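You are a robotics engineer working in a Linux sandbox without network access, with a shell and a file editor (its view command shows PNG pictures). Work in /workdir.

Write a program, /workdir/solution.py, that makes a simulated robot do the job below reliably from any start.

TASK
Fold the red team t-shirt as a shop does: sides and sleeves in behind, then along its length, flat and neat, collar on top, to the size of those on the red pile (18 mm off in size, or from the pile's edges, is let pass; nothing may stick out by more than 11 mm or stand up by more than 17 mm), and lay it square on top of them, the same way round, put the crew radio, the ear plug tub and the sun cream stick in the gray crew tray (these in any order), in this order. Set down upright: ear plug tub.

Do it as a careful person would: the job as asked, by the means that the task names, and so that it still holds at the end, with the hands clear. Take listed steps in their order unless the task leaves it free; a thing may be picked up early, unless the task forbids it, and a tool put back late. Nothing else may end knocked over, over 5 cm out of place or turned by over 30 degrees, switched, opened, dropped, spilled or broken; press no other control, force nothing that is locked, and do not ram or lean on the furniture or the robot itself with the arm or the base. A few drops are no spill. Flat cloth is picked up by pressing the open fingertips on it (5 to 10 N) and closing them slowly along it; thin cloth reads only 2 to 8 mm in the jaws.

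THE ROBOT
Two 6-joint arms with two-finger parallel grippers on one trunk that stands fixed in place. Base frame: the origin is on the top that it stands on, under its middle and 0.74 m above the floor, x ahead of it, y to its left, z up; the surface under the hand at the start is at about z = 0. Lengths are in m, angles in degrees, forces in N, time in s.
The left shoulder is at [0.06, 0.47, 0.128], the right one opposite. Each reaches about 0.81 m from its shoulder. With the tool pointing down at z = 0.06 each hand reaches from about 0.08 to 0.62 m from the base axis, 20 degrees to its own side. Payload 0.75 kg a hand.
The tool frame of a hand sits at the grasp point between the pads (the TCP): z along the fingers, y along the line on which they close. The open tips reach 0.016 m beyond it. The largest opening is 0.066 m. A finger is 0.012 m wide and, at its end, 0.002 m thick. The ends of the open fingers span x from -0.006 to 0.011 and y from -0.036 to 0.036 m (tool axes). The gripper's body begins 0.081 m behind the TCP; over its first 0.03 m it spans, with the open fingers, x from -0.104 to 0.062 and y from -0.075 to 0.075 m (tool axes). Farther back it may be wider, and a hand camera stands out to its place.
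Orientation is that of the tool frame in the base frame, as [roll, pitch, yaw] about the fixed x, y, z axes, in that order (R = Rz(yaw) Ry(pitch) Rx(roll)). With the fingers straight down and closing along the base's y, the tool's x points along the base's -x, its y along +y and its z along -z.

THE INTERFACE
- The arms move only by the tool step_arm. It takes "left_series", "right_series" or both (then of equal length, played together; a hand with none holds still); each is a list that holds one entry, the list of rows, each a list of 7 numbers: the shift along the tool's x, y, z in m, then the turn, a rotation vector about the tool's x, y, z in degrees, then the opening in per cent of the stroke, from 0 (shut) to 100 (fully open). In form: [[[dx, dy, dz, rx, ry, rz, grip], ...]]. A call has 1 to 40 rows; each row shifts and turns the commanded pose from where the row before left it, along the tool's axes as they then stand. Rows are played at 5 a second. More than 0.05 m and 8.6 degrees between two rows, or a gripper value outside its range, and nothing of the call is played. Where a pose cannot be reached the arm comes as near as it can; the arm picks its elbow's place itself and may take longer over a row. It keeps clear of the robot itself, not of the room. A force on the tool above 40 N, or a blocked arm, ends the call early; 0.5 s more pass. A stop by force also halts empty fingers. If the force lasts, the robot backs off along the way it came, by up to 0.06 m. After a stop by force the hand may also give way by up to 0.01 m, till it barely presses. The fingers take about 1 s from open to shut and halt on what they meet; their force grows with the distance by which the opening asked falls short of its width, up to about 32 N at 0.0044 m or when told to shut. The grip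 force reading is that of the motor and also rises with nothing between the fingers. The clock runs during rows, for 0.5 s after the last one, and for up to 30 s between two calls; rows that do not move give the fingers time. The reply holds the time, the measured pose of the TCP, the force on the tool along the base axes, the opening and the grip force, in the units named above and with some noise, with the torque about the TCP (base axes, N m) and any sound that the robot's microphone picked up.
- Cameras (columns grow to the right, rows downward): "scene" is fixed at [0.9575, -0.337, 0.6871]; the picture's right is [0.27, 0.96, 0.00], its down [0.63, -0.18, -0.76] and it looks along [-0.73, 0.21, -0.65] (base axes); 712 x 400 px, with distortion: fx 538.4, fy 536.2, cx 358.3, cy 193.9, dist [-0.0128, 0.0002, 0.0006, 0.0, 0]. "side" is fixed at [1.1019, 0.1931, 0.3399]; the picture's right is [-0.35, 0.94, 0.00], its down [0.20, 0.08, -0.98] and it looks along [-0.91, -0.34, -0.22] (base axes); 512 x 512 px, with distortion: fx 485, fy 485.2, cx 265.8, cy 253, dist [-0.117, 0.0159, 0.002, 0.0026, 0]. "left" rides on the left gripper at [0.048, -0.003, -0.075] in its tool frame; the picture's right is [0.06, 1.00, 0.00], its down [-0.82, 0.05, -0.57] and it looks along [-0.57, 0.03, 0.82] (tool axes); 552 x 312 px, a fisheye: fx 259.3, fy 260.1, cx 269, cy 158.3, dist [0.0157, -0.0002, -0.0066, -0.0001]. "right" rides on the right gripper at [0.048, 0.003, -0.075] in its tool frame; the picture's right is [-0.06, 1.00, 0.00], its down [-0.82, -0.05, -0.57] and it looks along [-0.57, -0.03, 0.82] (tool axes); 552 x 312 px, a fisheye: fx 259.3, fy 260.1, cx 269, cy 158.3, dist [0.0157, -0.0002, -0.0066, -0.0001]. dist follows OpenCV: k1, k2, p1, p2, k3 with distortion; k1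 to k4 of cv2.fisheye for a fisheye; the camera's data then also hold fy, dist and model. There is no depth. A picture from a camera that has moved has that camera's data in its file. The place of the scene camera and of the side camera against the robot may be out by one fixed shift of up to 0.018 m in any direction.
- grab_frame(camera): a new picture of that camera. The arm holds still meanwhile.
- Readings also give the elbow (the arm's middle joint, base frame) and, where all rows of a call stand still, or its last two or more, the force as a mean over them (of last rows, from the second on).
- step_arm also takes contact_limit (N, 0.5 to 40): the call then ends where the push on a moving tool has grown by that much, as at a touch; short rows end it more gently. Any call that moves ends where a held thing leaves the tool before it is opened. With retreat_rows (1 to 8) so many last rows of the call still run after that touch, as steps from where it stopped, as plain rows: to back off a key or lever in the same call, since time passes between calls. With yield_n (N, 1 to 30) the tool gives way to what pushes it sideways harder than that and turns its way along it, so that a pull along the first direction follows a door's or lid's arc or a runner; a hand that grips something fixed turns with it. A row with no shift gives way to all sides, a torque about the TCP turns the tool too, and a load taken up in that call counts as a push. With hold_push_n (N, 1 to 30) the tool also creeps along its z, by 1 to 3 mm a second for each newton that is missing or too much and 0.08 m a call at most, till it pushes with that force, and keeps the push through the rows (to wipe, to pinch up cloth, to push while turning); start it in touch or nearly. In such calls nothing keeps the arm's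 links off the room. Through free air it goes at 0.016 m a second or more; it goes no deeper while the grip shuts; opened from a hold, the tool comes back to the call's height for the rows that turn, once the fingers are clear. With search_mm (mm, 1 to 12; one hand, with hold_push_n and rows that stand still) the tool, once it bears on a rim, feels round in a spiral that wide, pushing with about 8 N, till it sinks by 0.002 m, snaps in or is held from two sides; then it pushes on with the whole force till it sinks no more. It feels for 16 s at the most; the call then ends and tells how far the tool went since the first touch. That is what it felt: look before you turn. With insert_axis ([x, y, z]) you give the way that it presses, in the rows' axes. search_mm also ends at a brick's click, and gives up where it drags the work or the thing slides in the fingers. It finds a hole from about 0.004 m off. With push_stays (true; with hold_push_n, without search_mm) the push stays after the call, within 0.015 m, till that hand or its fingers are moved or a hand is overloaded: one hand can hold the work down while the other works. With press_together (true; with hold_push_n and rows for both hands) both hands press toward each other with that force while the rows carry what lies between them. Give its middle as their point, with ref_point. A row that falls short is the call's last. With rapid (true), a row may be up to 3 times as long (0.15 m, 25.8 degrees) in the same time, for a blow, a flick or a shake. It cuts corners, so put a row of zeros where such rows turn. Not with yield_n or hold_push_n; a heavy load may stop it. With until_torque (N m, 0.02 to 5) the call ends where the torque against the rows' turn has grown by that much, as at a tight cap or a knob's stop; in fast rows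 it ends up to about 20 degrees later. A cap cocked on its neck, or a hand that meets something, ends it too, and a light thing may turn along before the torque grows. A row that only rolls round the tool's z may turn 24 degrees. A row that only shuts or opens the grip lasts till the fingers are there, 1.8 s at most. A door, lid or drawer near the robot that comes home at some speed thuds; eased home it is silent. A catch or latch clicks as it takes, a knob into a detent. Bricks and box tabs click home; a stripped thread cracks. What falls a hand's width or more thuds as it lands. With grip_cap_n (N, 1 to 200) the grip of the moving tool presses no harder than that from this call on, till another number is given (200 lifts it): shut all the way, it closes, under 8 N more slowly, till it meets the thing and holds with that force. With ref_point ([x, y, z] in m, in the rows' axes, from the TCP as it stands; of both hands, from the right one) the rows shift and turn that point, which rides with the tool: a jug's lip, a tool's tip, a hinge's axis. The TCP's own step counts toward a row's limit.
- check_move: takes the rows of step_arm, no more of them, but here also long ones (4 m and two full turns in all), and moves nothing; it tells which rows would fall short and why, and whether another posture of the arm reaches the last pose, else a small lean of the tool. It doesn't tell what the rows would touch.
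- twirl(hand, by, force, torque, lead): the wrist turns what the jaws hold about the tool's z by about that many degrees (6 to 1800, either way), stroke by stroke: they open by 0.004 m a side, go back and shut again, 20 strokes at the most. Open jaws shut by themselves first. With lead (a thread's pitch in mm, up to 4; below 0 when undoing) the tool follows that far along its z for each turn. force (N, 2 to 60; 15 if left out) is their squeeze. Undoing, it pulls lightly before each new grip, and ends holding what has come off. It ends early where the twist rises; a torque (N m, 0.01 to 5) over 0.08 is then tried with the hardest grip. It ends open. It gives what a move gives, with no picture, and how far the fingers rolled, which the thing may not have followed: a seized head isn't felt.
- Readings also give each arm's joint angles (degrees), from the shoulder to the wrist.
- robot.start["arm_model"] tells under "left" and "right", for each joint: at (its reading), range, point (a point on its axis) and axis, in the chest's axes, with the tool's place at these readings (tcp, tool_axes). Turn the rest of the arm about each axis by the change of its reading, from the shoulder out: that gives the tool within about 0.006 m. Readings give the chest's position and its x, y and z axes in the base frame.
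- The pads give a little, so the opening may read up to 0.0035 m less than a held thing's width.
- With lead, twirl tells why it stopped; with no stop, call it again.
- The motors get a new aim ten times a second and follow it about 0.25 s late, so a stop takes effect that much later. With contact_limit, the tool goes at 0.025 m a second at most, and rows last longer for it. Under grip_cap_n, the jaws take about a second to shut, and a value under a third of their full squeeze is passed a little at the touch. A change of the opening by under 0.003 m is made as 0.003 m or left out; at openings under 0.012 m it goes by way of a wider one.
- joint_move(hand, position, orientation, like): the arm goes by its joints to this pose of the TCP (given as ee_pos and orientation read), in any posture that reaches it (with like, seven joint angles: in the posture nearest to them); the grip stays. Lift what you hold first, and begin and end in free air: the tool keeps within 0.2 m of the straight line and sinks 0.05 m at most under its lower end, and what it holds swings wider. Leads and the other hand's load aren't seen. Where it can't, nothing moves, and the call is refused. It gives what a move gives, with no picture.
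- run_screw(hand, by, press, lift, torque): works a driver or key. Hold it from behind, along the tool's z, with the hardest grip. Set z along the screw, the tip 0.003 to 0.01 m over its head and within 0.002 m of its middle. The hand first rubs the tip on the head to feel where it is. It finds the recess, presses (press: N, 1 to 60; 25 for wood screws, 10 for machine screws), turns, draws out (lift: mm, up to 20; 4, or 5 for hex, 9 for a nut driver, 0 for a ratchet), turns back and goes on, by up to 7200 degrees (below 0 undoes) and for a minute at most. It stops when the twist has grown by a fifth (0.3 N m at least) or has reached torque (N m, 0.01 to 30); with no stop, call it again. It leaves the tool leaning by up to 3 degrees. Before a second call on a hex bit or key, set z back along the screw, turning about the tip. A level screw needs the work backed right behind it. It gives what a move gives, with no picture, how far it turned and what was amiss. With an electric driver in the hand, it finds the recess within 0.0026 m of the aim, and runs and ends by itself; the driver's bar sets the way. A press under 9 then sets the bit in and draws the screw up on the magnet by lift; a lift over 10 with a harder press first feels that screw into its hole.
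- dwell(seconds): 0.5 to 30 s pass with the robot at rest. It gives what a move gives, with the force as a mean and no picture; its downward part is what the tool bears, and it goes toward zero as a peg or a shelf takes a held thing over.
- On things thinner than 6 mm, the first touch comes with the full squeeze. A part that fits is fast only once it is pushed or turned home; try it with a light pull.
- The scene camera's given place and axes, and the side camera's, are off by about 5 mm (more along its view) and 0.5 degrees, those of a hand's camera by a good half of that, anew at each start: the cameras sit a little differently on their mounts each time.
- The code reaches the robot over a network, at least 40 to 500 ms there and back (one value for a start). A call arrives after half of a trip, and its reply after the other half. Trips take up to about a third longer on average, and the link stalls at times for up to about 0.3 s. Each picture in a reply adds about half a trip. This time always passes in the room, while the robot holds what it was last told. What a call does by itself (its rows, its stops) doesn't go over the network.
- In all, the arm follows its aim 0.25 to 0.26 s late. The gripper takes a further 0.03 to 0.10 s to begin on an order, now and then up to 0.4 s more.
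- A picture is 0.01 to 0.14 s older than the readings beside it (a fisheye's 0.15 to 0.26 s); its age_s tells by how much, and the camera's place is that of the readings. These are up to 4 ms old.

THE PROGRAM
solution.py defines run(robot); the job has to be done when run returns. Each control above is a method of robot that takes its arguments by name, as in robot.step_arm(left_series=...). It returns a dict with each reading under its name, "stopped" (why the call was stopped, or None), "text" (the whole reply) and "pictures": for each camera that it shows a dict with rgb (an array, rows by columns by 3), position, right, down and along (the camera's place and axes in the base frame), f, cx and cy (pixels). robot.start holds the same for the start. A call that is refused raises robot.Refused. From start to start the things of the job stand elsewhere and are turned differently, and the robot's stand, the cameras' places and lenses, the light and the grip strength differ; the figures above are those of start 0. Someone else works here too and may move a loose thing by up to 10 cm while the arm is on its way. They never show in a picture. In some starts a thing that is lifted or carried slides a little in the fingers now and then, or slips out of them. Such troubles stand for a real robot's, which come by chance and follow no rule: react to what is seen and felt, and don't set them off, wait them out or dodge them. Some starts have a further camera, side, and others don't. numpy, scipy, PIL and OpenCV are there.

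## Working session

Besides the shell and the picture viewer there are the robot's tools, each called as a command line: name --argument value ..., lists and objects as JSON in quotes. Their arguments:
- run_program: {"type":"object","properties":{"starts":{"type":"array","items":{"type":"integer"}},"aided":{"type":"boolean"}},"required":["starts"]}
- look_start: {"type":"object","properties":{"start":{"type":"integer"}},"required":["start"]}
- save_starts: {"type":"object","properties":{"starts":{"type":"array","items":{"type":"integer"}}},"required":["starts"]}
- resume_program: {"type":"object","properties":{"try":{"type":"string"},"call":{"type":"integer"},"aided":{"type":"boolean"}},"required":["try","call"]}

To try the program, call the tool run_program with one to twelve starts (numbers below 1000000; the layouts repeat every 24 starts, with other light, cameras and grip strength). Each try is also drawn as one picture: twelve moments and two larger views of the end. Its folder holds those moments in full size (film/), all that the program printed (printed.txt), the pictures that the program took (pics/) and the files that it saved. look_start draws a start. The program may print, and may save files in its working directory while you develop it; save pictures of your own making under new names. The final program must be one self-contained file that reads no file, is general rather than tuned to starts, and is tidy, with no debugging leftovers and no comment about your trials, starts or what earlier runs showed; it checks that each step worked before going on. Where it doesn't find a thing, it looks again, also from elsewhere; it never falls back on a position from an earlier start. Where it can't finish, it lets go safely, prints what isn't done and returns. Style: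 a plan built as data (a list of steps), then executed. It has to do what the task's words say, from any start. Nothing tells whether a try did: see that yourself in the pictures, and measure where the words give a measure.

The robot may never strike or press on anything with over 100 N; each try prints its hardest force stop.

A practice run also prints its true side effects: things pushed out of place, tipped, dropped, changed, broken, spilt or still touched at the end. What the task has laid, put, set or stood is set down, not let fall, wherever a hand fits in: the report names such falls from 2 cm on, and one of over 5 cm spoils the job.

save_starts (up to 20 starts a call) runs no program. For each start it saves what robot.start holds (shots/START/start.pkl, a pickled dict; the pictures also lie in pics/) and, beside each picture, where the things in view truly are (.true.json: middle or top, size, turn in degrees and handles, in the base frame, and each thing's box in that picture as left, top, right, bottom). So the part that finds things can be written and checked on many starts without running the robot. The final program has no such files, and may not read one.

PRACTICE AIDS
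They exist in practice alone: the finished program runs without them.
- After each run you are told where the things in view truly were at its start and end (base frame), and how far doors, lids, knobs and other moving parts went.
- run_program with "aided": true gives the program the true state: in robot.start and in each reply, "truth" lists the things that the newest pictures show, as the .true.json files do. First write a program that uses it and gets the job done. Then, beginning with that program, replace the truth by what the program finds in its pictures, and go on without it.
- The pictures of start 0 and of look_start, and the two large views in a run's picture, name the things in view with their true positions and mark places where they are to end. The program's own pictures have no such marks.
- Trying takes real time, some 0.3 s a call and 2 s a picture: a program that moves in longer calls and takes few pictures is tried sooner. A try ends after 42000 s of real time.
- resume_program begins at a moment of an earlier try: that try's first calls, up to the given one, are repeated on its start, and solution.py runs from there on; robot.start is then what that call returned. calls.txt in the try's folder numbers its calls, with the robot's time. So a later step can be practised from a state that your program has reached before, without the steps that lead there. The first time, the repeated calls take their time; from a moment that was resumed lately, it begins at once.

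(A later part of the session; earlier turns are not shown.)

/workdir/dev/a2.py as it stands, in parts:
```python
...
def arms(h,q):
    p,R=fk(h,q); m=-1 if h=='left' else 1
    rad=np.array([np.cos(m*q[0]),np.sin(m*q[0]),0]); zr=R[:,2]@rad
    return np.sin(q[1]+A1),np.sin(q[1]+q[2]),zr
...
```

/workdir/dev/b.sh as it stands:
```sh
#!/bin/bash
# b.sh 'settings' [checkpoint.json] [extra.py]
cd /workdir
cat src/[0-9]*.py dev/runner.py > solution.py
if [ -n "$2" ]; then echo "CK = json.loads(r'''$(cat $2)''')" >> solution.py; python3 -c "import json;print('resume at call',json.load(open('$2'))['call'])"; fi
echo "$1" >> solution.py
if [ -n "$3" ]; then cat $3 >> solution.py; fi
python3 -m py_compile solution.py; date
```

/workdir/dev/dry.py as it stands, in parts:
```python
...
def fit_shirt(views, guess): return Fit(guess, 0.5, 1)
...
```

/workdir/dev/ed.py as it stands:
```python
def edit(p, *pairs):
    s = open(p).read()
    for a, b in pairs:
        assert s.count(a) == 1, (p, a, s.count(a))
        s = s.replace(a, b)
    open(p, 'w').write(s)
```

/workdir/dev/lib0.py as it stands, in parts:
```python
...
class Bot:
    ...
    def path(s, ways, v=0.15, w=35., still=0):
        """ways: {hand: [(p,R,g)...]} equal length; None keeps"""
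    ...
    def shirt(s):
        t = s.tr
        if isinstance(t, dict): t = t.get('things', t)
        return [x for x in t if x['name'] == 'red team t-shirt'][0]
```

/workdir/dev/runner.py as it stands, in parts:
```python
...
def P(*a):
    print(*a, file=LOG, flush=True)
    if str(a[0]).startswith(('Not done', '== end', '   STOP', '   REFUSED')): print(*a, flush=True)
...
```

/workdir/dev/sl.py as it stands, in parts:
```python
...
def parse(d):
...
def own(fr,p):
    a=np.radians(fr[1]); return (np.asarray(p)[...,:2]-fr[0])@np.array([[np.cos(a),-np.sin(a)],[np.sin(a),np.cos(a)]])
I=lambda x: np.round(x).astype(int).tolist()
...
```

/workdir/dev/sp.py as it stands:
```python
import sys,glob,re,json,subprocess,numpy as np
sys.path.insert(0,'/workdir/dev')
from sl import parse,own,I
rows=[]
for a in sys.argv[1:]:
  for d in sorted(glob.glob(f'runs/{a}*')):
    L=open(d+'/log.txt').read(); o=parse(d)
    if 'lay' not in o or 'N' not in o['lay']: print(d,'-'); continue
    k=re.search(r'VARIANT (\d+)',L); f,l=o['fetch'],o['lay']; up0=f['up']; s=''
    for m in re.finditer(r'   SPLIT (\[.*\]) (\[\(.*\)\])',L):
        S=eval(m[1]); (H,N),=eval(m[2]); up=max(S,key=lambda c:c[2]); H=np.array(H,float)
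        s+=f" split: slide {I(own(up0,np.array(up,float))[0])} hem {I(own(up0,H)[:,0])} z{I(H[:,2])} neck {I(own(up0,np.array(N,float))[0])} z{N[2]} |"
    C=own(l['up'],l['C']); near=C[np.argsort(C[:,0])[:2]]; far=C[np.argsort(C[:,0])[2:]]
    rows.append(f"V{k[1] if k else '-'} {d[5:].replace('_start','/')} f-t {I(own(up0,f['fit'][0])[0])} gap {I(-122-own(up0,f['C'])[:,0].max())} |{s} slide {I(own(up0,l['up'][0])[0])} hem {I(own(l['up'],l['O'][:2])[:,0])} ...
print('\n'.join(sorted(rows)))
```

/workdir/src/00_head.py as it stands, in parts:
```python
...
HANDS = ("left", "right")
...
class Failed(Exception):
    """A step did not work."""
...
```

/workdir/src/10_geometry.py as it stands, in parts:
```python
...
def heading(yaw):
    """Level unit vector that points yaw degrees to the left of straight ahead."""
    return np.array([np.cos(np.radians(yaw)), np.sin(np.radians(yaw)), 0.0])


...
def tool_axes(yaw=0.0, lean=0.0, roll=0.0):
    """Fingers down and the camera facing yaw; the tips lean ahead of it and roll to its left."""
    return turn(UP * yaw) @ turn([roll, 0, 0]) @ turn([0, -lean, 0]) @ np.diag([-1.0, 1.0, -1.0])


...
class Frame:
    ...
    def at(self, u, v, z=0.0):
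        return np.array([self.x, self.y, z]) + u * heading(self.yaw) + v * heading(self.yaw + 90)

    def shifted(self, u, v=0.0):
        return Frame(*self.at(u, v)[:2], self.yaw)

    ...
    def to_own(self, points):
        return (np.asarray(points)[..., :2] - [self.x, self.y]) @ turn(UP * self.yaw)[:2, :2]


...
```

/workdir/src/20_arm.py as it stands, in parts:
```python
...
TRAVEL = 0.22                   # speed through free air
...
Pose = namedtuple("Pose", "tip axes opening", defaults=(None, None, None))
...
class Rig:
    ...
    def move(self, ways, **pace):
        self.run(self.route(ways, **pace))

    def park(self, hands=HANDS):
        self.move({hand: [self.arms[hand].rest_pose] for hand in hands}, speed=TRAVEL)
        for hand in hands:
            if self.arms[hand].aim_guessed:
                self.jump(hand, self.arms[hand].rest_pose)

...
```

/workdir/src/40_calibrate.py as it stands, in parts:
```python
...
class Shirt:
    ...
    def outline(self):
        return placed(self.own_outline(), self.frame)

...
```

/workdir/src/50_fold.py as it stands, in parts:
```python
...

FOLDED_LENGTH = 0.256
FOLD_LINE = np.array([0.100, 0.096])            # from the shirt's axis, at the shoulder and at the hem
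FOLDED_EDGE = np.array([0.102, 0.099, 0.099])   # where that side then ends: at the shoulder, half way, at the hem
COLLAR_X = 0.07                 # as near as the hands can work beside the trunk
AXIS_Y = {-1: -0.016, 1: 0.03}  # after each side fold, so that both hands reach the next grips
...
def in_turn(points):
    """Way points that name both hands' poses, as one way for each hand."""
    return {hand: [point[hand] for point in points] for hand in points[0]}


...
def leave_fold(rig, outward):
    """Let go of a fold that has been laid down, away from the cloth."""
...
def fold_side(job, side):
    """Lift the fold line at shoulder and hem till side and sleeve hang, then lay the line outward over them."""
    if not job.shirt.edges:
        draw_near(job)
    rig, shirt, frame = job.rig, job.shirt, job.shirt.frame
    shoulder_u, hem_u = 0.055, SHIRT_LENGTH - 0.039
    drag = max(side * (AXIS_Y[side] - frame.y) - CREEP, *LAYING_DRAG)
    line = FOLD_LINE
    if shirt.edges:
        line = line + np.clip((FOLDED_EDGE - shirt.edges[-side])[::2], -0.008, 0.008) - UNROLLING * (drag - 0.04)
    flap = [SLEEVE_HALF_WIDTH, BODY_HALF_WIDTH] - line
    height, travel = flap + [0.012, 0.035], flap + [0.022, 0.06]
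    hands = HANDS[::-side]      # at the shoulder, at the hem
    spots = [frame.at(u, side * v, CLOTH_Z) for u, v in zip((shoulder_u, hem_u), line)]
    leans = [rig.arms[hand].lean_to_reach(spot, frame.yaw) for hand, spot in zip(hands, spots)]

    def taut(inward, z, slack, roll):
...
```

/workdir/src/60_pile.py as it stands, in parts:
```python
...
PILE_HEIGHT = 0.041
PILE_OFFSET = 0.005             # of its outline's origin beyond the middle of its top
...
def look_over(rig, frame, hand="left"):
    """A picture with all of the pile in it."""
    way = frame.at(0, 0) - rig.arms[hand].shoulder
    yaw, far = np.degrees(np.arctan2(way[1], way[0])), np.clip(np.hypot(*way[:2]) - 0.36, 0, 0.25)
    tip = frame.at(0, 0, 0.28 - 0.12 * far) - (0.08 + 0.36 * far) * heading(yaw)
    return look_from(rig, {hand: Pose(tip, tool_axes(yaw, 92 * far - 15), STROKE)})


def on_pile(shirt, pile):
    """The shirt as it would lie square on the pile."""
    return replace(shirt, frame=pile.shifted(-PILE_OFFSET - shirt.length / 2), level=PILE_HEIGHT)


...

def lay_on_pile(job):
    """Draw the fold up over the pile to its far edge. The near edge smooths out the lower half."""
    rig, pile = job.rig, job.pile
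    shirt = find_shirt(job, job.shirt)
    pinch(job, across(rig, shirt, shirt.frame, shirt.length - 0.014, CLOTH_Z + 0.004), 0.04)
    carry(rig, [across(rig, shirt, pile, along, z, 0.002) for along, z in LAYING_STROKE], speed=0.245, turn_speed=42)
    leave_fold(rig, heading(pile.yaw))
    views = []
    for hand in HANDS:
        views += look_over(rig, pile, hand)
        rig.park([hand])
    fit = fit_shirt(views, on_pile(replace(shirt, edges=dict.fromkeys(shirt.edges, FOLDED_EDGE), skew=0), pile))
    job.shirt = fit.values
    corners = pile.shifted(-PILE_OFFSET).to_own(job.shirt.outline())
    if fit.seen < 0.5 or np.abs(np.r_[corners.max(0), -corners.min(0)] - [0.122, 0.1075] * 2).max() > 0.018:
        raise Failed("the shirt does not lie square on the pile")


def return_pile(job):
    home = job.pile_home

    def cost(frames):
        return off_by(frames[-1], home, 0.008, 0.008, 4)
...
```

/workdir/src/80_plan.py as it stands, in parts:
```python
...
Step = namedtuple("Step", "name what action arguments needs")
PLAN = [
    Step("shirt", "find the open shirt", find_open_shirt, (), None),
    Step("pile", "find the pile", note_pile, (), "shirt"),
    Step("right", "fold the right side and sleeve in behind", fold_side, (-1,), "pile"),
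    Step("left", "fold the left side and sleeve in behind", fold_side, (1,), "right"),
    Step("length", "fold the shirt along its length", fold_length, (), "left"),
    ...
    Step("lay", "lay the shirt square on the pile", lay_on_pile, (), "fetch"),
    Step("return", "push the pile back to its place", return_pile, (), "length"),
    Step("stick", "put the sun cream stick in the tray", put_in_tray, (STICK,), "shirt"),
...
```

```bash
cd /workdir && python3 - <<'E'
import sys; sys.path.insert(0,'dev')
from ed import edit
edit('src/50_fold.py',
('''FOLDED_LENGTH = 0.256
FOLD_LINE = np.array([0.100, 0.096])            # from the shirt's axis, at the shoulder and at the hem
FOLDED_EDGE = np.array([0.102, 0.099, 0.099])   # where that side then ends: at the shoulder, half way, at the hem
''','''FOLDED_LENGTH = 0.254
# For each side, from the shirt's axis, at the shoulder and at the hem. The outer flap's fold opens a little when lifted.
FOLD_LINE = {-1: np.array([0.102, 0.096]), 1: np.array([0.093, 0.096])}
FOLDED_EDGE = np.array([0.104, 0.100, 0.099])   # where a folded side ends: at the shoulder, half way, at the hem
'''),
('''    line = FOLD_LINE
''','''    line = FOLD_LINE[side]
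'''))
edit('src/60_pile.py',
('''    leave_fold(rig, heading(pile.yaw))
    views = []
    for hand in HANDS:
        views += look_over(rig, pile, hand)
        rig.park([hand])
    fit = fit_shirt(views, on_pile(replace(shirt, edges=dict.fromkeys(shirt.edges, FOLDED_EDGE), skew=0), pile))
    job.shirt = fit.values
    corners = pile.shifted(-PILE_OFFSET).to_own(job.shirt.outline())
    if fit.seen < 0.5 or np.abs(np.r_[corners.max(0), -corners.min(0)] - [0.122, 0.1075] * 2).max() > 0.018:
        raise Failed("the shirt does not lie square on the pile")
''','''    leave_fold(rig, heading(pile.yaw))
    job.shirt = on_pile(replace(shirt, edges=dict.fromkeys(shirt.edges, FOLDED_EDGE), skew=0), pile)
    check_on_pile(job)


def smooth_shoulders(job, u=0.068):
    """Stroke outward over the shoulders with the open fingertips, which lays down a side fold that stands up."""
    rig, frame, z = job.rig, job.shirt.frame, PILE_HEIGHT + 0.024
    way = [{hand: Pose(frame.at(u, arm.side * v, z + rise), tool_axes(frame.yaw - 90 * arm.side, 38), 0.06)
            for hand, arm in rig.arms.items()} for v, rise in ((0.06, 0.065), (0.06, 0.01), (0.06, 0), (0.135, 0), (0.17, 0.065))]
    rig.move(in_turn(way[:2]), speed=TRAVEL)
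    rig.move(in_turn(way[2:4]), speed=0.08)
    rig.move(in_turn(way[4:]), speed=TRAVEL)
    rig.park()
    check_on_pile(job)
'''),
('''def lay_on_pile(job):''','''def check_on_pile(job):
    views = []
    for hand in HANDS:
        views += look_over(job.rig, job.pile, hand)
        job.rig.park([hand])
    fit = fit_shirt(views, job.shirt)
    job.shirt = fit.values
    corners = job.pile.shifted(-PILE_OFFSET).to_own(job.shirt.outline())
    if fit.seen < 0.5 or np.abs(np.r_[corners.max(0), -corners.min(0)] - [0.122, 0.1075] * 2).max() > 0.018:
        raise Failed("the shirt does not lie square on the pile")


def lay_on_pile(job):'''))
edit('src/80_plan.py',
('''    Step("return",''','''    Step("smooth", "smooth the shirt's shoulders", smooth_shoulders, (), "lay"),
    Step("return",'''))
E
cat > dev/x_sm2.py <<'E'
PLAN.insert(8, Step("smooth2", "smooth far", smooth_shoulders, (0.19,), "smooth"))
_chk = check_on_pile
def check_on_pile(job):
    try: _chk(job)
    except Failed as e: P('   CHECK FAILED', e)
E
dev/b.sh "STOP='smooth2'; SIDES=()" "" dev/x_sm2.py; sed -n 1,40p dev/dry.py
```

```text
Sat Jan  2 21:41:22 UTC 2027
import glob, json, sys, os
exec(''.join(open(f).read() for f in sorted(glob.glob('/workdir/src/[0-9]*.py'))))
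np.set_printoptions(linewidth=200, suppress=True, precision=3)
LIM = np.array([(-175, 175), (-104, 70), (2, 178), (-175, 175), (-105, 126), (-175, 175)])
def layout(s):
    T = sum((json.load(open(f))['things'] for f in glob.glob(f'/workdir/shots/{s}/pics/*.true.json')), [])
    sh = [t for t in T if t['name'] == 'red team t-shirt'][0]; p = max((t for t in T if 'folded' in t['name']), key=lambda t: t['centre'][2], default={'centre': {0: (.33,.53), 3: (.40,.48), 7: (.45,.5), 9: (.37,.53), 11: (.4,.5), 14: (.35,.42), 21: (.36,.52)}.get(s), 'yaw': {0: 117, 9: 72}.get(s, 95)})
    return Frame(sh['own_corners'][0][0] - SHIRT_LENGTH, sh['centre'][1], 0), Frame(*p['centre'][:2], p['yaw'] - 90), T
class Dry(Rig):
    def __init__(s):
        s.arms = {n: Arm(n) for n in HANDS}; s.log = []
        for a in s.arms.values(): a.pose = a.rest_pose; a.aim_guessed = False
    def where(s, h): p = s.arms[h].pose; return p._replace(tip=p.tip)
    def width(s, h): return 0.006
    def jump(s, h, p): s.arms[h].pose = p
    def look(s, c): return None
    def play(s, rows, **o):
        for h, poses in rows.items():
            a = s.arms[h]
            for p in poses:
                r = a.within_reach(p); q = a.joints_for(r); s.log.append((h, q, np.linalg.norm(turn_of(r.axes.T @ p.axes)), r)); a.pose = r
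def find_shirt(job, expected): job.shirt = expected; return expected
def find_pile(job):
    global PUSHES; look_over(job.rig, job.pile); PUSHES.append(f'({job.pile.x:.2f},{job.pile.y:.2f},{job.pile.yaw:.0f})'); return job.pile
PUSHES = []
def feel_table(rig): return dict.fromkeys(HANDS, 0.004)
def check_unmoved(job, views): pass
def fit_shirt(views, guess): return Fit(guess, 0.5, 1)
if __name__ == '__main__':
  for s in (list(map(int, sys.argv[1:])) or range(24)):
    F, Pl, T = layout(s); job = Job(Dry(), Shirt(F), Pl, Pl); out = []
    for step in PLAN:
        if step.name in ('shirt', 'pile', 'stick', 'tub', 'radio', 'tray'): continue
        job.rig.log = []
        try: step.action(job, *step.arguments)
        except Failed as e: out.append(f'{step.name} FAILED {e}'); break
        for h in HANDS:
            L = [l for l in job.rig.log if l[0] == h]
            if not L: continue
            Q = np.array([l[1] for l in L]); m = np.minimum(Q - LIM[:, 0], LIM[:, 1] - Q).min(0); tilt = max(l[2] for l in L); jumpq = np.abs(np.diff(Q, axis=0)).max() if len(Q) > 1 else 0
```

run_program --starts '[168,169,170,171,172,173,174,175,176,177,178,179]' --aided true

```text
start 168: the program ran to its end; ended at 287 s after 176 calls; force stops 0; side effects: te pile was pushed out of place; picture: runs/074_start168/film.png
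truly, at the start (base frame, m): red team t-shirt middle [0.321, 0.1, 0.002], its own corners (two of the hem, then the upper outer ends) [[0.581, -0.082, 0.002], [0.581, 0.282, 0.003], [0.194, 0.374, 0.003], [0.194, -0.174, 0.003]], the middle of its top edge [0.097, 0.1, 0.002], 100% lying open; crew radio middle [0.506, -0.208, 0.015], turned 96.0 degrees; gray crew tray top [0.335, -0.3, 0.004], turned 90.0 degrees; ear plug tub middle [0.49, -0.286, 0.023], turned 103.0 degrees; sun cream stick middle [0.475, -0.392, 0.035], turned 111.0 degrees; folded team t-shirt middle [0.342, 0.545, 0.031], turned 118.0 degrees; folded team t-shirt middle [0.346, 0.542, 0.01], turned 116.0 degrees; gray crew tray middle [0.335, -0.3, 0.015], turned 90.0 degrees
truly, at the end (base frame, m): red team t-shirt middle [0.484, 0.028, 0.051], its own corners (two of the hem, then the upper outer ends) [[0.367, -0.033, 0.055], [0.366, 0.073, 0.052], [0.417, 0.007, 0.051], [0.409, 0.028, 0.047]], the middle of its top edge [0.37, 0.046, 0.05], 31% lying open; crew radio middle [0.506, -0.208, 0.015], turned 96.0 degrees; gray crew tray top [0.335, -0.3, 0.004], turned 90.0 degrees; ear plug tub middle [0.49, -0.286, 0.023], turned 103.0 degrees; sun cream stick middle [0.475, -0.392, 0.035], turned 111.0 degrees; gray crew tray middle [0.335, -0.3, 0.015], turned 90.0 degrees
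== end t=286 real=1571 call=176

start 169: the program ran to its end; ended at 300 s after 174 calls; force stops 0; side effects: te pile was pushed out of place; picture: runs/074_start169/film.png
truly, at the start (base frame, m): red team t-shirt middle [0.321, 0.05, 0.002], its own corners (two of the hem, then the upper outer ends) [[0.581, -0.132, 0.002], [0.581, 0.232, 0.003], [0.194, 0.324, 0.003], [0.194, -0.224, 0.003]], the middle of its top edge [0.097, 0.05, 0.002], 100% lying open; crew radio middle [0.417, -0.208, 0.015], turned 77.0 degrees; gray crew tray top [0.335, -0.35, 0.004], turned 90.0 degrees; ear plug tub middle [0.501, -0.335, 0.023], turned 73.0 degrees; sun cream stick middle [0.539, -0.415, 0.035], turned 76.0 degrees; folded team t-shirt middle [0.359, 0.49, 0.031], turned 91.0 degrees; folded team t-shirt middle [0.362, 0.486, 0.01], turned 89.0 degrees; gray crew tray middle [0.335, -0.35, 0.015], turned 90.0 degrees
truly, at the end (base frame, m): red team t-shirt middle [0.509, 0.035, 0.052], its own corners (two of the hem, then the upper outer ends) [[0.399, -0.018, 0.056], [0.385, 0.074, 0.052], [0.437, 0.004, 0.051], [0.457, 0.061, 0.048]], the middle of its top edge [0.397, 0.027, 0.049], 29% lying open; crew radio middle [0.417, -0.208, 0.015], turned 77.0 degrees; gray crew tray top [0.335, -0.35, 0.004], turned 90.0 degrees; ear plug tub middle [0.501, -0.335, 0.023], turned 73.0 degrees; sun cream stick middle [0.539, -0.415, 0.035], turned 76.0 degrees; gray crew tray middle [0.335, -0.35, 0.015], turned 90.0 degrees
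   STOP 136 step_arm stopped in row 7 (right hand): the held thing left the tool; the commanded pose is now the measured one | time_s: 231.8 left_ee_pos: [0.3224, 0.117, 0.0233] left_orientation: [-179.8, 33.1, 90.3] left_ft_force: [0.6, -0.1, 3.4] left_wrist_torque: [-0.02, 0.08, -0.06] left_width: 0.0199 left_grip_force: 0.0 left_joint angles: [42.9, 16.5, 0.0, 117.4, 49.2, 32.0, -86.4] left_elbow: [0.164, 0.3729, 0.3991]
== end t=299 real=1696 call=174

start 170: the program ran to its end; ended at 373 s after 172 calls; force stops 0; side effects: te pile was pushed out of place; picture: runs/074_start170/film.png
truly, at the start (base frame, m): red team t-shirt middle [0.321, 0.0, 0.002], its own corners (two of the hem, then the upper outer ends) [[0.581, -0.182, 0.002], [0.581, 0.182, 0.003], [0.194, 0.274, 0.003], [0.194, -0.274, 0.003]], the middle of its top edge [0.097, 0.0, 0.002], 100% lying open; crew radio middle [0.384, -0.236, 0.015], turned 80.0 degrees; gray crew tray top [0.335, -0.4, 0.004], turned 90.0 degrees; ear plug tub middle [0.477, -0.397, 0.023], turned 66.0 degrees; sun cream stick middle [0.53, -0.316, 0.035], turned 85.0 degrees; folded team t-shirt middle [0.406, 0.4, 0.031], turned 89.0 degrees; folded team t-shirt middle [0.409, 0.398, 0.01], turned 87.0 degrees; gray crew tray middle [0.335, -0.4, 0.015], turned 90.0 degrees
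truly, at the end (base frame, m): red team t-shirt middle [0.486, 0.019, 0.052], its own corners (two of the hem, then the upper outer ends) [[0.369, -0.025, 0.049], [0.365, 0.032, 0.056], [0.433, -0.037, 0.055], [0.438, 0.037, 0.051]], the middle of its top edge [0.372, 0.041, 0.059], 27% lying open; crew radio middle [0.384, -0.236, 0.015], turned 80.0 degrees; gray crew tray top [0.335, -0.4, 0.004], turned 90.0 degrees; ear plug tub middle [0.477, -0.397, 0.023], turned 66.0 degrees; sun cream stick middle [0.53, -0.316, 0.035], turned 85.0 degrees; gray crew tray middle [0.335, -0.4, 0.015], turned 90.0 degrees
   STOP 84 step_arm stopped in row 9 (right hand): the held thing left the tool; the commanded pose is now the measured one | time_s: 168.5 left_ee_pos: [0.3399, 0.1013, 0.0205] left_orientation: [177.9, 33.8, 88.6] left_ft_force: [1.3, 0.2, 3.3] left_wrist_torque: [0.0, 0.07, -0.07] left_width: 0.0157 left_grip_force: 0.3 left_joint angles: [43.1, 19.7, 0.0, 113.2, 48.9, 31.1, -86.9] left_elbow: [0.1749, 0.3631, 0.3899] r
   STOP 134 step_arm stopped in row 7 (left hand): the held thing left the tool; the commanded pose is now the measured one | time_s: 287.8 left_ee_pos: [0.3184, 0.1002, 0.0233] left_orientation: [178.4, 33.7, 89.5] left_ft_force: [0.2, 1.2, 3.6] left_wrist_torque: [0.04, 0.12, -0.06] left_width: 0.019 left_grip_force: 0.4 left_joint angles: [45.6, 17.3, 0.0, 116.4, 49.6, 29.2, -85.0] left_elbow: [0.1621, 0.3661, 0.397] ri
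== end t=371 real=1985 call=172

start 171: the program ran to its end; ended at 296 s after 171 calls; force stops 0; side effects: te pile was pushed out of place; picture: runs/074_start171/film.png
truly, at the start (base frame, m): red team t-shirt middle [0.321, 0.1, 0.002], its own corners (two of the hem, then the upper outer ends) [[0.581, -0.082, 0.002], [0.581, 0.282, 0.003], [0.194, 0.374, 0.003], [0.194, -0.174, 0.003]], the middle of its top edge [0.097, 0.1, 0.002], 100% lying open; crew radio middle [0.499, -0.222, 0.015], turned 85.0 degrees; gray crew tray top [0.335, -0.3, 0.004], turned 90.0 degrees; ear plug tub middle [0.527, -0.3, 0.023], turned 117.0 degrees; sun cream stick middle [0.49, -0.369, 0.035], turned 118.0 degrees; gray crew tray middle [0.335, -0.3, 0.015], turned 90.0 degrees
truly, at the end (base frame, m): red team t-shirt middle [0.488, 0.051, 0.051], its own corners (two of the hem, then the upper outer ends) [[0.37, -0.009, 0.052], [0.363, 0.109, 0.053], [0.405, 0.036, 0.047], [0.438, 0.065, 0.047]], the middle of its top edge [0.376, 0.04, 0.049], 31% lying open; crew radio middle [0.499, -0.222, 0.015], turned 85.0 degrees; gray crew tray top [0.335, -0.3, 0.004], turned 90.0 degrees; ear plug tub middle [0.527, -0.3, 0.023], turned 117.0 degrees; sun cream stick middle [0.49, -0.369, 0.035], turned 118.0 degrees; gray crew tray middle [0.335, -0.3, 0.015], turned 90.0 degrees; folded team t-shirt middle [0.479, 0.052, 0.031], turned 94.0 degrees
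== end t=295 real=1589 call=171

start 172: the program ran to its end; ended at 306 s after 171 calls; force stops 0; side effects: te pile was pushed out of place; picture: runs/074_start172/film.png
truly, at the start (base frame, m): red team t-shirt middle [0.321, 0.05, 0.002], its own corners (two of the hem, then the upper outer ends) [[0.581, -0.132, 0.002], [0.581, 0.232, 0.003], [0.194, 0.324, 0.003], [0.194, -0.224, 0.003]], the middle of its top edge [0.097, 0.05, 0.002], 100% lying open; crew radio middle [0.504, -0.226, 0.015], turned 84.0 degrees; gray crew tray top [0.335, -0.35, 0.004], turned 90.0 degrees; ear plug tub middle [0.504, -0.359, 0.023], turned 110.0 degrees; sun cream stick middle [0.48, -0.448, 0.035], turned 98.0 degrees; folded team t-shirt middle [0.397, 0.485, 0.031], turned 78.0 degrees; folded team t-shirt middle [0.399, 0.486, 0.01], turned 75.0 degrees; gray crew tray middle [0.335, -0.35, 0.015], turned 90.0 degrees
truly, at the end (base frame, m): red team t-shirt middle [0.485, 0.048, 0.051], its own corners (two of the hem, then the upper outer ends) [[0.37, -0.001, 0.051], [0.363, 0.099, 0.051], [0.42, 0.014, 0.05], [0.436, 0.068, 0.047]], the middle of its top edge [0.372, 0.046, 0.049], 29% lying open; crew radio middle [0.504, -0.226, 0.015], turned 84.0 degrees; gray crew tray top [0.335, -0.35, 0.004], turned 90.0 degrees; ear plug tub middle [0.504, -0.359, 0.023], turned 110.0 degrees; sun cream stick middle [0.48, -0.448, 0.035], turned 98.0 degrees; gray crew tray middle [0.335, -0.35, 0.015], turned 90.0 degrees; folded team t-shirt middle [0.474, 0.045, 0.031], turned 94.0 degrees
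== end t=305 real=1568 call=171

start 173: the program ran to its end; ended at 325 s after 174 calls; force stops 0; side effects: te pile was pushed out of place; picture: runs/074_start173/film.png
truly, at the start (base frame, m): red team t-shirt middle [0.321, 0.05, 0.002], its own corners (two of the hem, then the upper outer ends) [[0.581, -0.132, 0.002], [0.581, 0.232, 0.003], [0.194, 0.324, 0.003], [0.194, -0.224, 0.003]], the middle of its top edge [0.097, 0.05, 0.002], 100% lying open; crew radio middle [0.503, -0.244, 0.015], turned 109.0 degrees; gray crew tray top [0.335, -0.35, 0.004], turned 90.0 degrees; ear plug tub middle [0.556, -0.337, 0.023], turned 82.0 degrees; sun cream stick middle [0.512, -0.41, 0.035], turned 86.0 degrees; gray crew tray middle [0.335, -0.35, 0.015], turned 90.0 degrees
truly, at the end (base frame, m): red team t-shirt middle [0.492, 0.034, 0.051], its own corners (two of the hem, then the upper outer ends) [[0.372, -0.022, 0.051], [0.365, 0.083, 0.051], [0.44, -0.011, 0.053], [0.453, 0.073, 0.05]], the middle of its top edge [0.377, 0.038, 0.049], 29% lying open; crew radio middle [0.503, -0.244, 0.015], turned 109.0 degrees; gray crew tray top [0.335, -0.35, 0.004], turned 90.0 degrees; ear plug tub middle [0.556, -0.337, 0.023], turned 82.0 degrees; sun cream stick middle [0.512, -0.41, 0.035], turned 86.0 degrees; gray crew tray middle [0.335, -0.35, 0.015], turned 90.0 degrees
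   STOP 84 step_arm stopped in row 9 (right hand): the held thing left the tool; the commanded pose is now the measured one | time_s: 140.6 left_ee_pos: [0.3359, 0.1283, 0.024] left_orientation: [178.4, 35.0, 89.9] left_ft_force: [-0.7, 1.1, 3.8] left_wrist_torque: [0.04, 0.08, -0.14] left_width: 0.0156 left_grip_force: 0.1 left_joint angles: [40.0, 16.3, 0.0, 118.7, 54.0, 31.3, -93.5] left_elbow: [0.168, 0.379, 0.3991] ri
== end t=324 real=1584 call=174

start 174: the program ran to its end; ended at 315 s after 174 calls; force stops 0; side effects: te pile was pushed out of place; picture: runs/074_start174/film.png
truly, at the start (base frame, m): red team t-shirt middle [0.321, 0.05, 0.002], its own corners (two of the hem, then the upper outer ends) [[0.581, -0.132, 0.002], [0.581, 0.232, 0.003], [0.194, 0.324, 0.003], [0.194, -0.224, 0.003]], the middle of its top edge [0.097, 0.05, 0.002], 100% lying open; crew radio middle [0.505, -0.224, 0.015], turned 74.0 degrees; gray crew tray top [0.335, -0.35, 0.004], turned 90.0 degrees; ear plug tub middle [0.508, -0.324, 0.023], turned 78.0 degrees; sun cream stick middle [0.516, -0.421, 0.035], turned 109.0 degrees; folded team t-shirt middle [0.322, 0.493, 0.031], turned 117.0 degrees; folded team t-shirt middle [0.325, 0.491, 0.01], turned 115.0 degrees; gray crew tray middle [0.335, -0.35, 0.015], turned 90.0 degrees
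truly, at the end (base frame, m): red team t-shirt middle [0.479, 0.044, 0.051], its own corners (two of the hem, then the upper outer ends) [[0.35, -0.004, 0.052], [0.357, 0.089, 0.053], [0.43, -0.001, 0.055], [0.44, 0.089, 0.051]], the middle of its top edge [0.365, 0.058, 0.049], 29% lying open; crew radio middle [0.505, -0.224, 0.015], turned 74.0 degrees; gray crew tray top [0.335, -0.35, 0.004], turned 90.0 degrees; ear plug tub middle [0.508, -0.324, 0.023], turned 78.0 degrees; sun cream stick middle [0.516, -0.421, 0.035], turned 109.0 degrees; gray crew tray middle [0.335, -0.35, 0.015], turned 90.0 degrees; folded team t-shirt middle [0.47, 0.048, 0.031], turned 88.0 degrees
   STOP 84 step_arm stopped in row 9 (left hand): the held thing left the tool; the commanded pose is now the measured one | time_s: 140.9 left_ee_pos: [0.3398, 0.1248, 0.0198] left_orientation: [176.5, 33.5, 86.9] left_ft_force: [1.0, -0.4, 4.0] left_wrist_torque: [0.04, 0.01, -0.08] left_width: 0.0149 left_grip_force: 0.1 left_joint angles: [40.6, 17.4, 0.0, 117.1, 51.0, 31.0, -92.9] left_elbow: [0.1709, 0.3748, 0.3959]
== end t=315 real=1774 call=174

start 175: the program ran to its end; ended at 319 s after 177 calls; force stops 0; side effects: te pile was pushed out of place; picture: runs/074_start175/film.png
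truly, at the start (base frame, m): red team t-shirt middle [0.371, 0.05, 0.002], its own corners (two of the hem, then the upper outer ends) [[0.631, -0.132, 0.002], [0.631, 0.232, 0.003], [0.244, 0.324, 0.003], [0.244, -0.224, 0.003]], the middle of its top edge [0.147, 0.05, 0.002], 100% lying open; crew radio middle [0.572, -0.248, 0.015], turned 88.0 degrees; gray crew tray top [0.385, -0.35, 0.004], turned 90.0 degrees; ear plug tub middle [0.521, -0.332, 0.023], turned 91.0 degrees; sun cream stick middle [0.578, -0.406, 0.035], turned 102.0 degrees; gray crew tray middle [0.385, -0.35, 0.015], turned 90.0 degrees
truly, at the end (base frame, m): red team t-shirt middle [0.509, 0.028, 0.051], its own corners (two of the hem, then the upper outer ends) [[0.392, -0.043, 0.05], [0.387, 0.071, 0.051], [0.438, 0.0, 0.049], [0.463, 0.064, 0.05]], the middle of its top edge [0.394, 0.016, 0.049], 29% lying open; crew radio middle [0.572, -0.248, 0.015], turned 88.0 degrees; gray crew tray top [0.385, -0.35, 0.004], turned 90.0 degrees; ear plug tub middle [0.521, -0.332, 0.023], turned 91.0 degrees; sun cream stick middle [0.578, -0.406, 0.035], turned 102.0 degrees; gray crew tray middle [0.385, -0.35, 0.015], turned 90.0 degrees
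== end t=318 real=1595 call=177

start 176: the program ran to its end; ended at 349 s after 176 calls; force stops 0; side effects: te pile was pushed out of place; picture: runs/074_start176/film.png
truly, at the start (base frame, m): red team t-shirt middle [0.321, 0.05, 0.002], its own corners (two of the hem, then the upper outer ends) [[0.581, -0.132, 0.002], [0.581, 0.232, 0.003], [0.194, 0.324, 0.003], [0.194, -0.224, 0.003]], the middle of its top edge [0.097, 0.05, 0.002], 100% lying open; crew radio middle [0.502, -0.259, 0.015], turned 82.0 degrees; gray crew tray top [0.335, -0.35, 0.004], turned 90.0 degrees; ear plug tub middle [0.541, -0.353, 0.023], turned 69.0 degrees; sun cream stick middle [0.482, -0.428, 0.035], turned 88.0 degrees; folded team t-shirt middle [0.359, 0.476, 0.031], turned 70.0 degrees; folded team t-shirt middle [0.36, 0.47, 0.01], turned 67.0 degrees; gray crew tray middle [0.335, -0.35, 0.015], turned 90.0 degrees
truly, at the end (base frame, m): red team t-shirt middle [0.486, 0.036, 0.052], its own corners (two of the hem, then the upper outer ends) [[0.361, 0.021, 0.057], [0.371, 0.084, 0.052], [0.429, -0.007, 0.057], [0.434, 0.079, 0.051]], the middle of its top edge [0.372, 0.043, 0.053], 28% lying open; crew radio middle [0.502, -0.259, 0.015], turned 82.0 degrees; gray crew tray top [0.335, -0.35, 0.004], turned 90.0 degrees; ear plug tub middle [0.541, -0.353, 0.023], turned 69.0 degrees; sun cream stick middle [0.482, -0.428, 0.035], turned 88.0 degrees; gray crew tray middle [0.335, -0.35, 0.015], turned 90.0 degrees
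== end t=348 real=1680 call=176

start 177: the program ran to its end; ended at 312 s after 177 calls; force stops 0; side effects: te pile was pushed out of place; picture: runs/074_start177/film.png
truly, at the start (base frame, m): red team t-shirt middle [0.371, 0.1, 0.002], its own corners (two of the hem, then the upper outer ends) [[0.631, -0.082, 0.002], [0.631, 0.282, 0.003], [0.244, 0.374, 0.003], [0.244, -0.174, 0.003]], the middle of its top edge [0.147, 0.1, 0.002], 100% lying open; crew radio middle [0.572, -0.193, 0.015], turned 92.0 degrees; gray crew tray top [0.385, -0.3, 0.004], turned 90.0 degrees; ear plug tub middle [0.528, -0.337, 0.023], turned 80.0 degrees; sun cream stick middle [0.548, -0.406, 0.035], turned 70.0 degrees; folded team t-shirt middle [0.359, 0.529, 0.031], turned 73.0 degrees; folded team t-shirt middle [0.36, 0.527, 0.01], turned 71.0 degrees; gray crew tray middle [0.385, -0.3, 0.015], turned 90.0 degrees
truly, at the end (base frame, m): red team t-shirt middle [0.484, 0.043, 0.051], its own corners (two of the hem, then the upper outer ends) [[0.365, -0.021, 0.052], [0.362, 0.079, 0.052], [0.44, -0.014, 0.055], [0.43, 0.062, 0.05]], the middle of its top edge [0.37, 0.04, 0.049], 29% lying open; crew radio middle [0.572, -0.193, 0.015], turned 92.0 degrees; gray crew tray top [0.385, -0.3, 0.004], turned 90.0 degrees; ear plug tub middle [0.528, -0.337, 0.023], turned 80.0 degrees; sun cream stick middle [0.548, -0.406, 0.035], turned 70.0 degrees; gray crew tray middle [0.385, -0.3, 0.015], turned 90.0 degrees
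== end t=311 real=1612 call=177

start 178: the program ran to its end; ended at 308 s after 171 calls; force stops 0; side effects: te pile was pushed out of place; picture: runs/074_start178/film.png
truly, at the start (base frame, m): red team t-shirt middle [0.321, 0.05, 0.002], its own corners (two of the hem, then the upper outer ends) [[0.581, -0.132, 0.002], [0.581, 0.232, 0.003], [0.194, 0.324, 0.003], [0.194, -0.224, 0.003]], the middle of its top edge [0.097, 0.05, 0.002], 100% lying open; crew radio middle [0.517, -0.218, 0.015], turned 97.0 degrees; gray crew tray top [0.335, -0.35, 0.004], turned 90.0 degrees; ear plug tub middle [0.475, -0.324, 0.023], turned 108.0 degrees; sun cream stick middle [0.548, -0.419, 0.035], turned 105.0 degrees; folded team t-shirt middle [0.397, 0.475, 0.031], turned 108.0 degrees; folded team t-shirt middle [0.399, 0.465, 0.01], turned 105.0 degrees; gray crew tray middle [0.335, -0.35, 0.015], turned 90.0 degrees
truly, at the end (base frame, m): red team t-shirt middle [0.474, 0.04, 0.051], its own corners (two of the hem, then the upper outer ends) [[0.347, -0.002, 0.051], [0.361, 0.094, 0.051], [0.422, -0.009, 0.055], [0.422, 0.076, 0.047]], the middle of its top edge [0.36, 0.026, 0.05], 29% lying open; crew radio middle [0.517, -0.218, 0.015], turned 97.0 degrees; gray crew tray top [0.335, -0.35, 0.004], turned 90.0 degrees; ear plug tub middle [0.475, -0.324, 0.023], turned 108.0 degrees; sun cream stick middle [0.548, -0.419, 0.035], turned 105.0 degrees; gray crew tray middle [0.335, -0.35, 0.015], turned 90.0 degrees; folded team t-shirt middle [0.47, 0.051, 0.031], turned 90.0 degrees
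== end t=307 real=1599 call=171

start 179: the program ran to its end; ended at 280 s after 174 calls; force stops 0; side effects: te pile was pushed out of place; picture: runs/074_start179/film.png
truly, at the start (base frame, m): red team t-shirt middle [0.321, 0.1, 0.002], its own corners (two of the hem, then the upper outer ends) [[0.581, -0.082, 0.002], [0.581, 0.282, 0.003], [0.194, 0.374, 0.003], [0.194, -0.174, 0.003]], the middle of its top edge [0.097, 0.1, 0.002], 100% lying open; crew radio middle [0.523, -0.219, 0.015], turned 91.0 degrees; gray crew tray top [0.335, -0.3, 0.004], turned 90.0 degrees; ear plug tub middle [0.53, -0.288, 0.023], turned 92.0 degrees; sun cream stick middle [0.504, -0.351, 0.035], turned 94.0 degrees; gray crew tray middle [0.335, -0.3, 0.015], turned 90.0 degrees
truly, at the end (base frame, m): red team t-shirt middle [0.488, 0.037, 0.052], its own corners (two of the hem, then the upper outer ends) [[0.372, -0.024, 0.052], [0.353, 0.069, 0.051], [0.437, -0.005, 0.053], [0.443, 0.075, 0.051]], the middle of its top edge [0.381, 0.019, 0.048], 28% lying open; crew radio middle [0.523, -0.219, 0.015], turned 91.0 degrees; gray crew tray top [0.335, -0.3, 0.004], turned 90.0 degrees; ear plug tub middle [0.53, -0.288, 0.023], turned 92.0 degrees; sun cream stick middle [0.504, -0.351, 0.035], turned 94.0 degrees; gray crew tray middle [0.335, -0.3, 0.015], turned 90.0 degrees
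   STOP 84 step_arm stopped in row 9 (right hand): the held thing left the tool; the commanded pose is now the measured one | time_s: 118.7 left_ee_pos: [0.3395, 0.1235, 0.0241] left_orientation: [178.9, 35.1, 88.5] left_ft_force: [-1.0, 1.4, 3.3] left_wrist_torque: [0.07, -0.13, 0.01] left_width: 0.0158 left_grip_force: 0.0 left_joint angles: [39.8, 17.5, 0.0, 116.6, 53.0, 33.3, -93.7] left_elbow: [0.1732, 0.376, 0.3959] 
== end t=280 real=1639 call=174
```

```bash
cd /workdir
cat > dev/sm.py <<'E'
import sys,glob,re,numpy as np
sys.path.insert(0,'/workdir/dev')
from sl import parse,own,I
for a in sys.argv[1:]:
  for d in sorted(glob.glob(f'runs/{a}*')):
    o=parse(d); s=d[5:].replace('_start','/')
    for k in o:
        if not (k=='lay' or k.startswith('smooth') or k.startswith('tidy')) or 'N' not in o[k]: continue
        l=o[k]; fr=l.get('up',o['lay'].get('up')); C=own(fr,l['C']); near=C[np.argsort(C[:,0])[:2]]; far=C[np.argsort(C[:,0])[2:]]
        s+=f" | {k[:1]+k[-1]} n{I(own(fr,l['N']))} f{I(far[:,0].max())} v{I(np.sort(near[:,1]))}{I(np.sort(far[:,1]))} w{I(np.ptp(near[:,1]))} t{I(l['top']*1e3)}"
    print(s.replace(', ',','))
E
python3 dev/sp.py 074; python3 dev/sm.py 074; python3 dev/rg.py 074 | tail -7; grep -l "CHECK FAILED" runs/074*/log.txt
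```

```text
V- 074/168 f-t 0 gap 21 | slide 0 hem [-117,-114] z[55,52] neck [-113,16] far [113,124] v [-114,134] [-101,88] w 249 top 0.074
V- 074/169 f-t 1 gap 42 | slide 0 hem [-104,-115] z[56,52] neck [-105,-4] far [116,118] v [-113,107] [-101,93] w 220 top 0.081
V- 074/170 f-t 2 gap 19 | slide 0 hem [-106,-111] z[49,57] neck [-104,18] far [121,123] v [-105,92] [-98,89] w 197 top 0.075
V- 074/171 f-t 5 gap 20 | slide 0 hem [-113,-112] z[52,52] neck [-105,-4] far [120,120] v [-107,117] [-101,93] w 224 top 0.076
V- 074/172 f-t -2 gap 14 | slide 0 hem [-108,-107] z[51,52] neck [-104,10] far [119,128] v [-96,123] [-108,92] w 219 top 0.072
V- 074/173 f-t -1 gap 27 | slide 0 hem [-112,-117] z[50,51] neck [-107,-1] far [123,123] v [-108,111] [-100,97] w 219 top 0.076
V- 074/174 f-t 0 gap 10 | slide 0 hem [-118,-114] z[52,53] neck [-106,5] far [121,122] v [-112,102] [-103,89] w 214 top 0.069
V- 074/175 f-t 3 gap 46 | slide 0 hem [-113,-112] z[49,52] neck [-108,-7] far [117,123] v [-114,109] [-100,94] w 223 top 0.075
V- 074/176 f-t -7 gap 12 | slide 0 hem [-114,-107] z[57,52] neck [-105,-2] far [112,127] v [-94,110] [-99,88] w 204 top 0.073
V- 074/177 f-t 5 gap 23 | slide 0 hem [-112,-106] z[52,52] neck [-102,7] far [122,125] v [-109,114] [-102,93] w 223 top 0.072
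V- 074/178 f-t 3 gap 7 | slide 4 hem [-123,-109] z[51,51] neck [-110,-25] far [115,120] v [-133,104] [-105,87] w 237 top 0.07
V- 074/179 f-t 5 gap 26 | slide 0 hem [-114,-128] z[52,51] neck [-103,-28] far [109,128] v [-118,87] [-100,89] w 205 top 0.074
074/168 | ly n[-113,16] f124 v[-114,134][-101,88] w249 t74 | sh n[-112,16] f123 v[-114,134][-101,88] w249 t74 | s2 n[-112,16] f123 v[-114,133][-102,88] w248 t71
074/169 | ly n[-105,-4] f118 v[-113,107][-101,93] w220 t81 | sh n[-104,-6] f119 v[-114,107][-102,93] w221 t73 | s2 n[-104,-5] f119 v[-114,107][-102,93] w221 t75
074/170 | ly n[-104,18] f123 v[-105,92][-98,89] w197 t75 | sh n[-104,17] f122 v[-108,92][-98,89] w200 t72 | s2 n[-104,17] f122 v[-109,92][-99,89] w201 t71
074/171 | ly n[-105,-4] f120 v[-107,117][-101,93] w224 t76 | sh n[-104,-4] f120 v[-107,117][-101,93] w224 t75 | s2 n[-104,-5] f123 v[-108,117][-101,93] w225 t68
074/172 | ly n[-104,10] f128 v[-96,123][-108,92] w219 t72 | sh n[-102,9] f128 v[-96,123][-108,92] w219 t71 | s2 n[-102,8] f129 v[-96,123][-108,92] w219 t68
074/173 | ly n[-107,-1] f123 v[-108,111][-100,97] w219 t76 | sh n[-106,6] f123 v[-108,114][-99,97] w222 t69 | s2 n[-106,6] f123 v[-108,114][-100,97] w222 t67
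074/174 | ly n[-106,5] f122 v[-112,102][-103,89] w214 t69 | sh n[-105,7] f122 v[-112,103][-102,89] w215 t69 | s2 n[-105,6] f123 v[-112,103][-103,89] w215 t67
074/175 | ly n[-108,-7] f123 v[-114,109][-100,94] w223 t75 | sh n[-108,-10] f123 v[-119,109][-100,95] w227 t71 | s2 n[-108,-9] f123 v[-119,109][-100,95] w227 t72
074/176 | ly n[-105,-2] f127 v[-94,110][-99,88] w204 t73 | sh n[-104,0] f126 v[-94,110][-99,88] w204 t74 | s2 n[-104,-1] f126 v[-94,110][-99,88] w204 t71
074/177 | ly n[-102,7] f125 v[-109,114][-102,93] w223 t72 | sh n[-102,7] f125 v[-109,114][-102,93] w223 t71 | s2 n[-102,7] f127 v[-109,114][-103,94] w223 t68
074/178 | ly n[-110,-25] f120 v[-133,104][-105,87] w237 t70 | sh n[-110,-25] f120 v[-134,104][-105,87] w238 t70 | s2 n[-110,-25] f120 v[-133,104][-105,87] w237 t70
074/179 | ly n[-103,-28] f128 v[-118,87][-100,89] w205 t74 | sh n[-102,-24] f127 v[-118,87][-100,90] w205 t71 | s2 n[-102,-24] f128 v[-118,87][-100,91] w205 t69
074/179 V- aside  -1.7 dyaw   1.1 R 98-8 L 101+14 top 0.039->0.074 w 2.2/5.5
aside dyaw r0 l0 dR dL top wl wr top0
[  0.91   0.15 101.16  94.09   7.88  16.4   73.92   5.02   5.88  42.25]
[ 2.43  1.71  7.89 12.01 12.56  8.04  3.01  1.19  0.87  1.42]
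[[-0.21 -0.03 -0.51  0.04  1.   -0.22 -0.05  0.01  0.07  0.4 ]
 [ 0.05  0.14  0.2  -0.16 -0.22  1.    0.04  0.11 -0.37 -0.28]
 [ 0.36  0.64 -0.06 -0.05 -0.05  0.04  1.   -0.3  -0.25 -0.33]]
runs/074_start168/log.txt
runs/074_start169/log.txt
runs/074_start172/log.txt
runs/074_start179/log.txt
```

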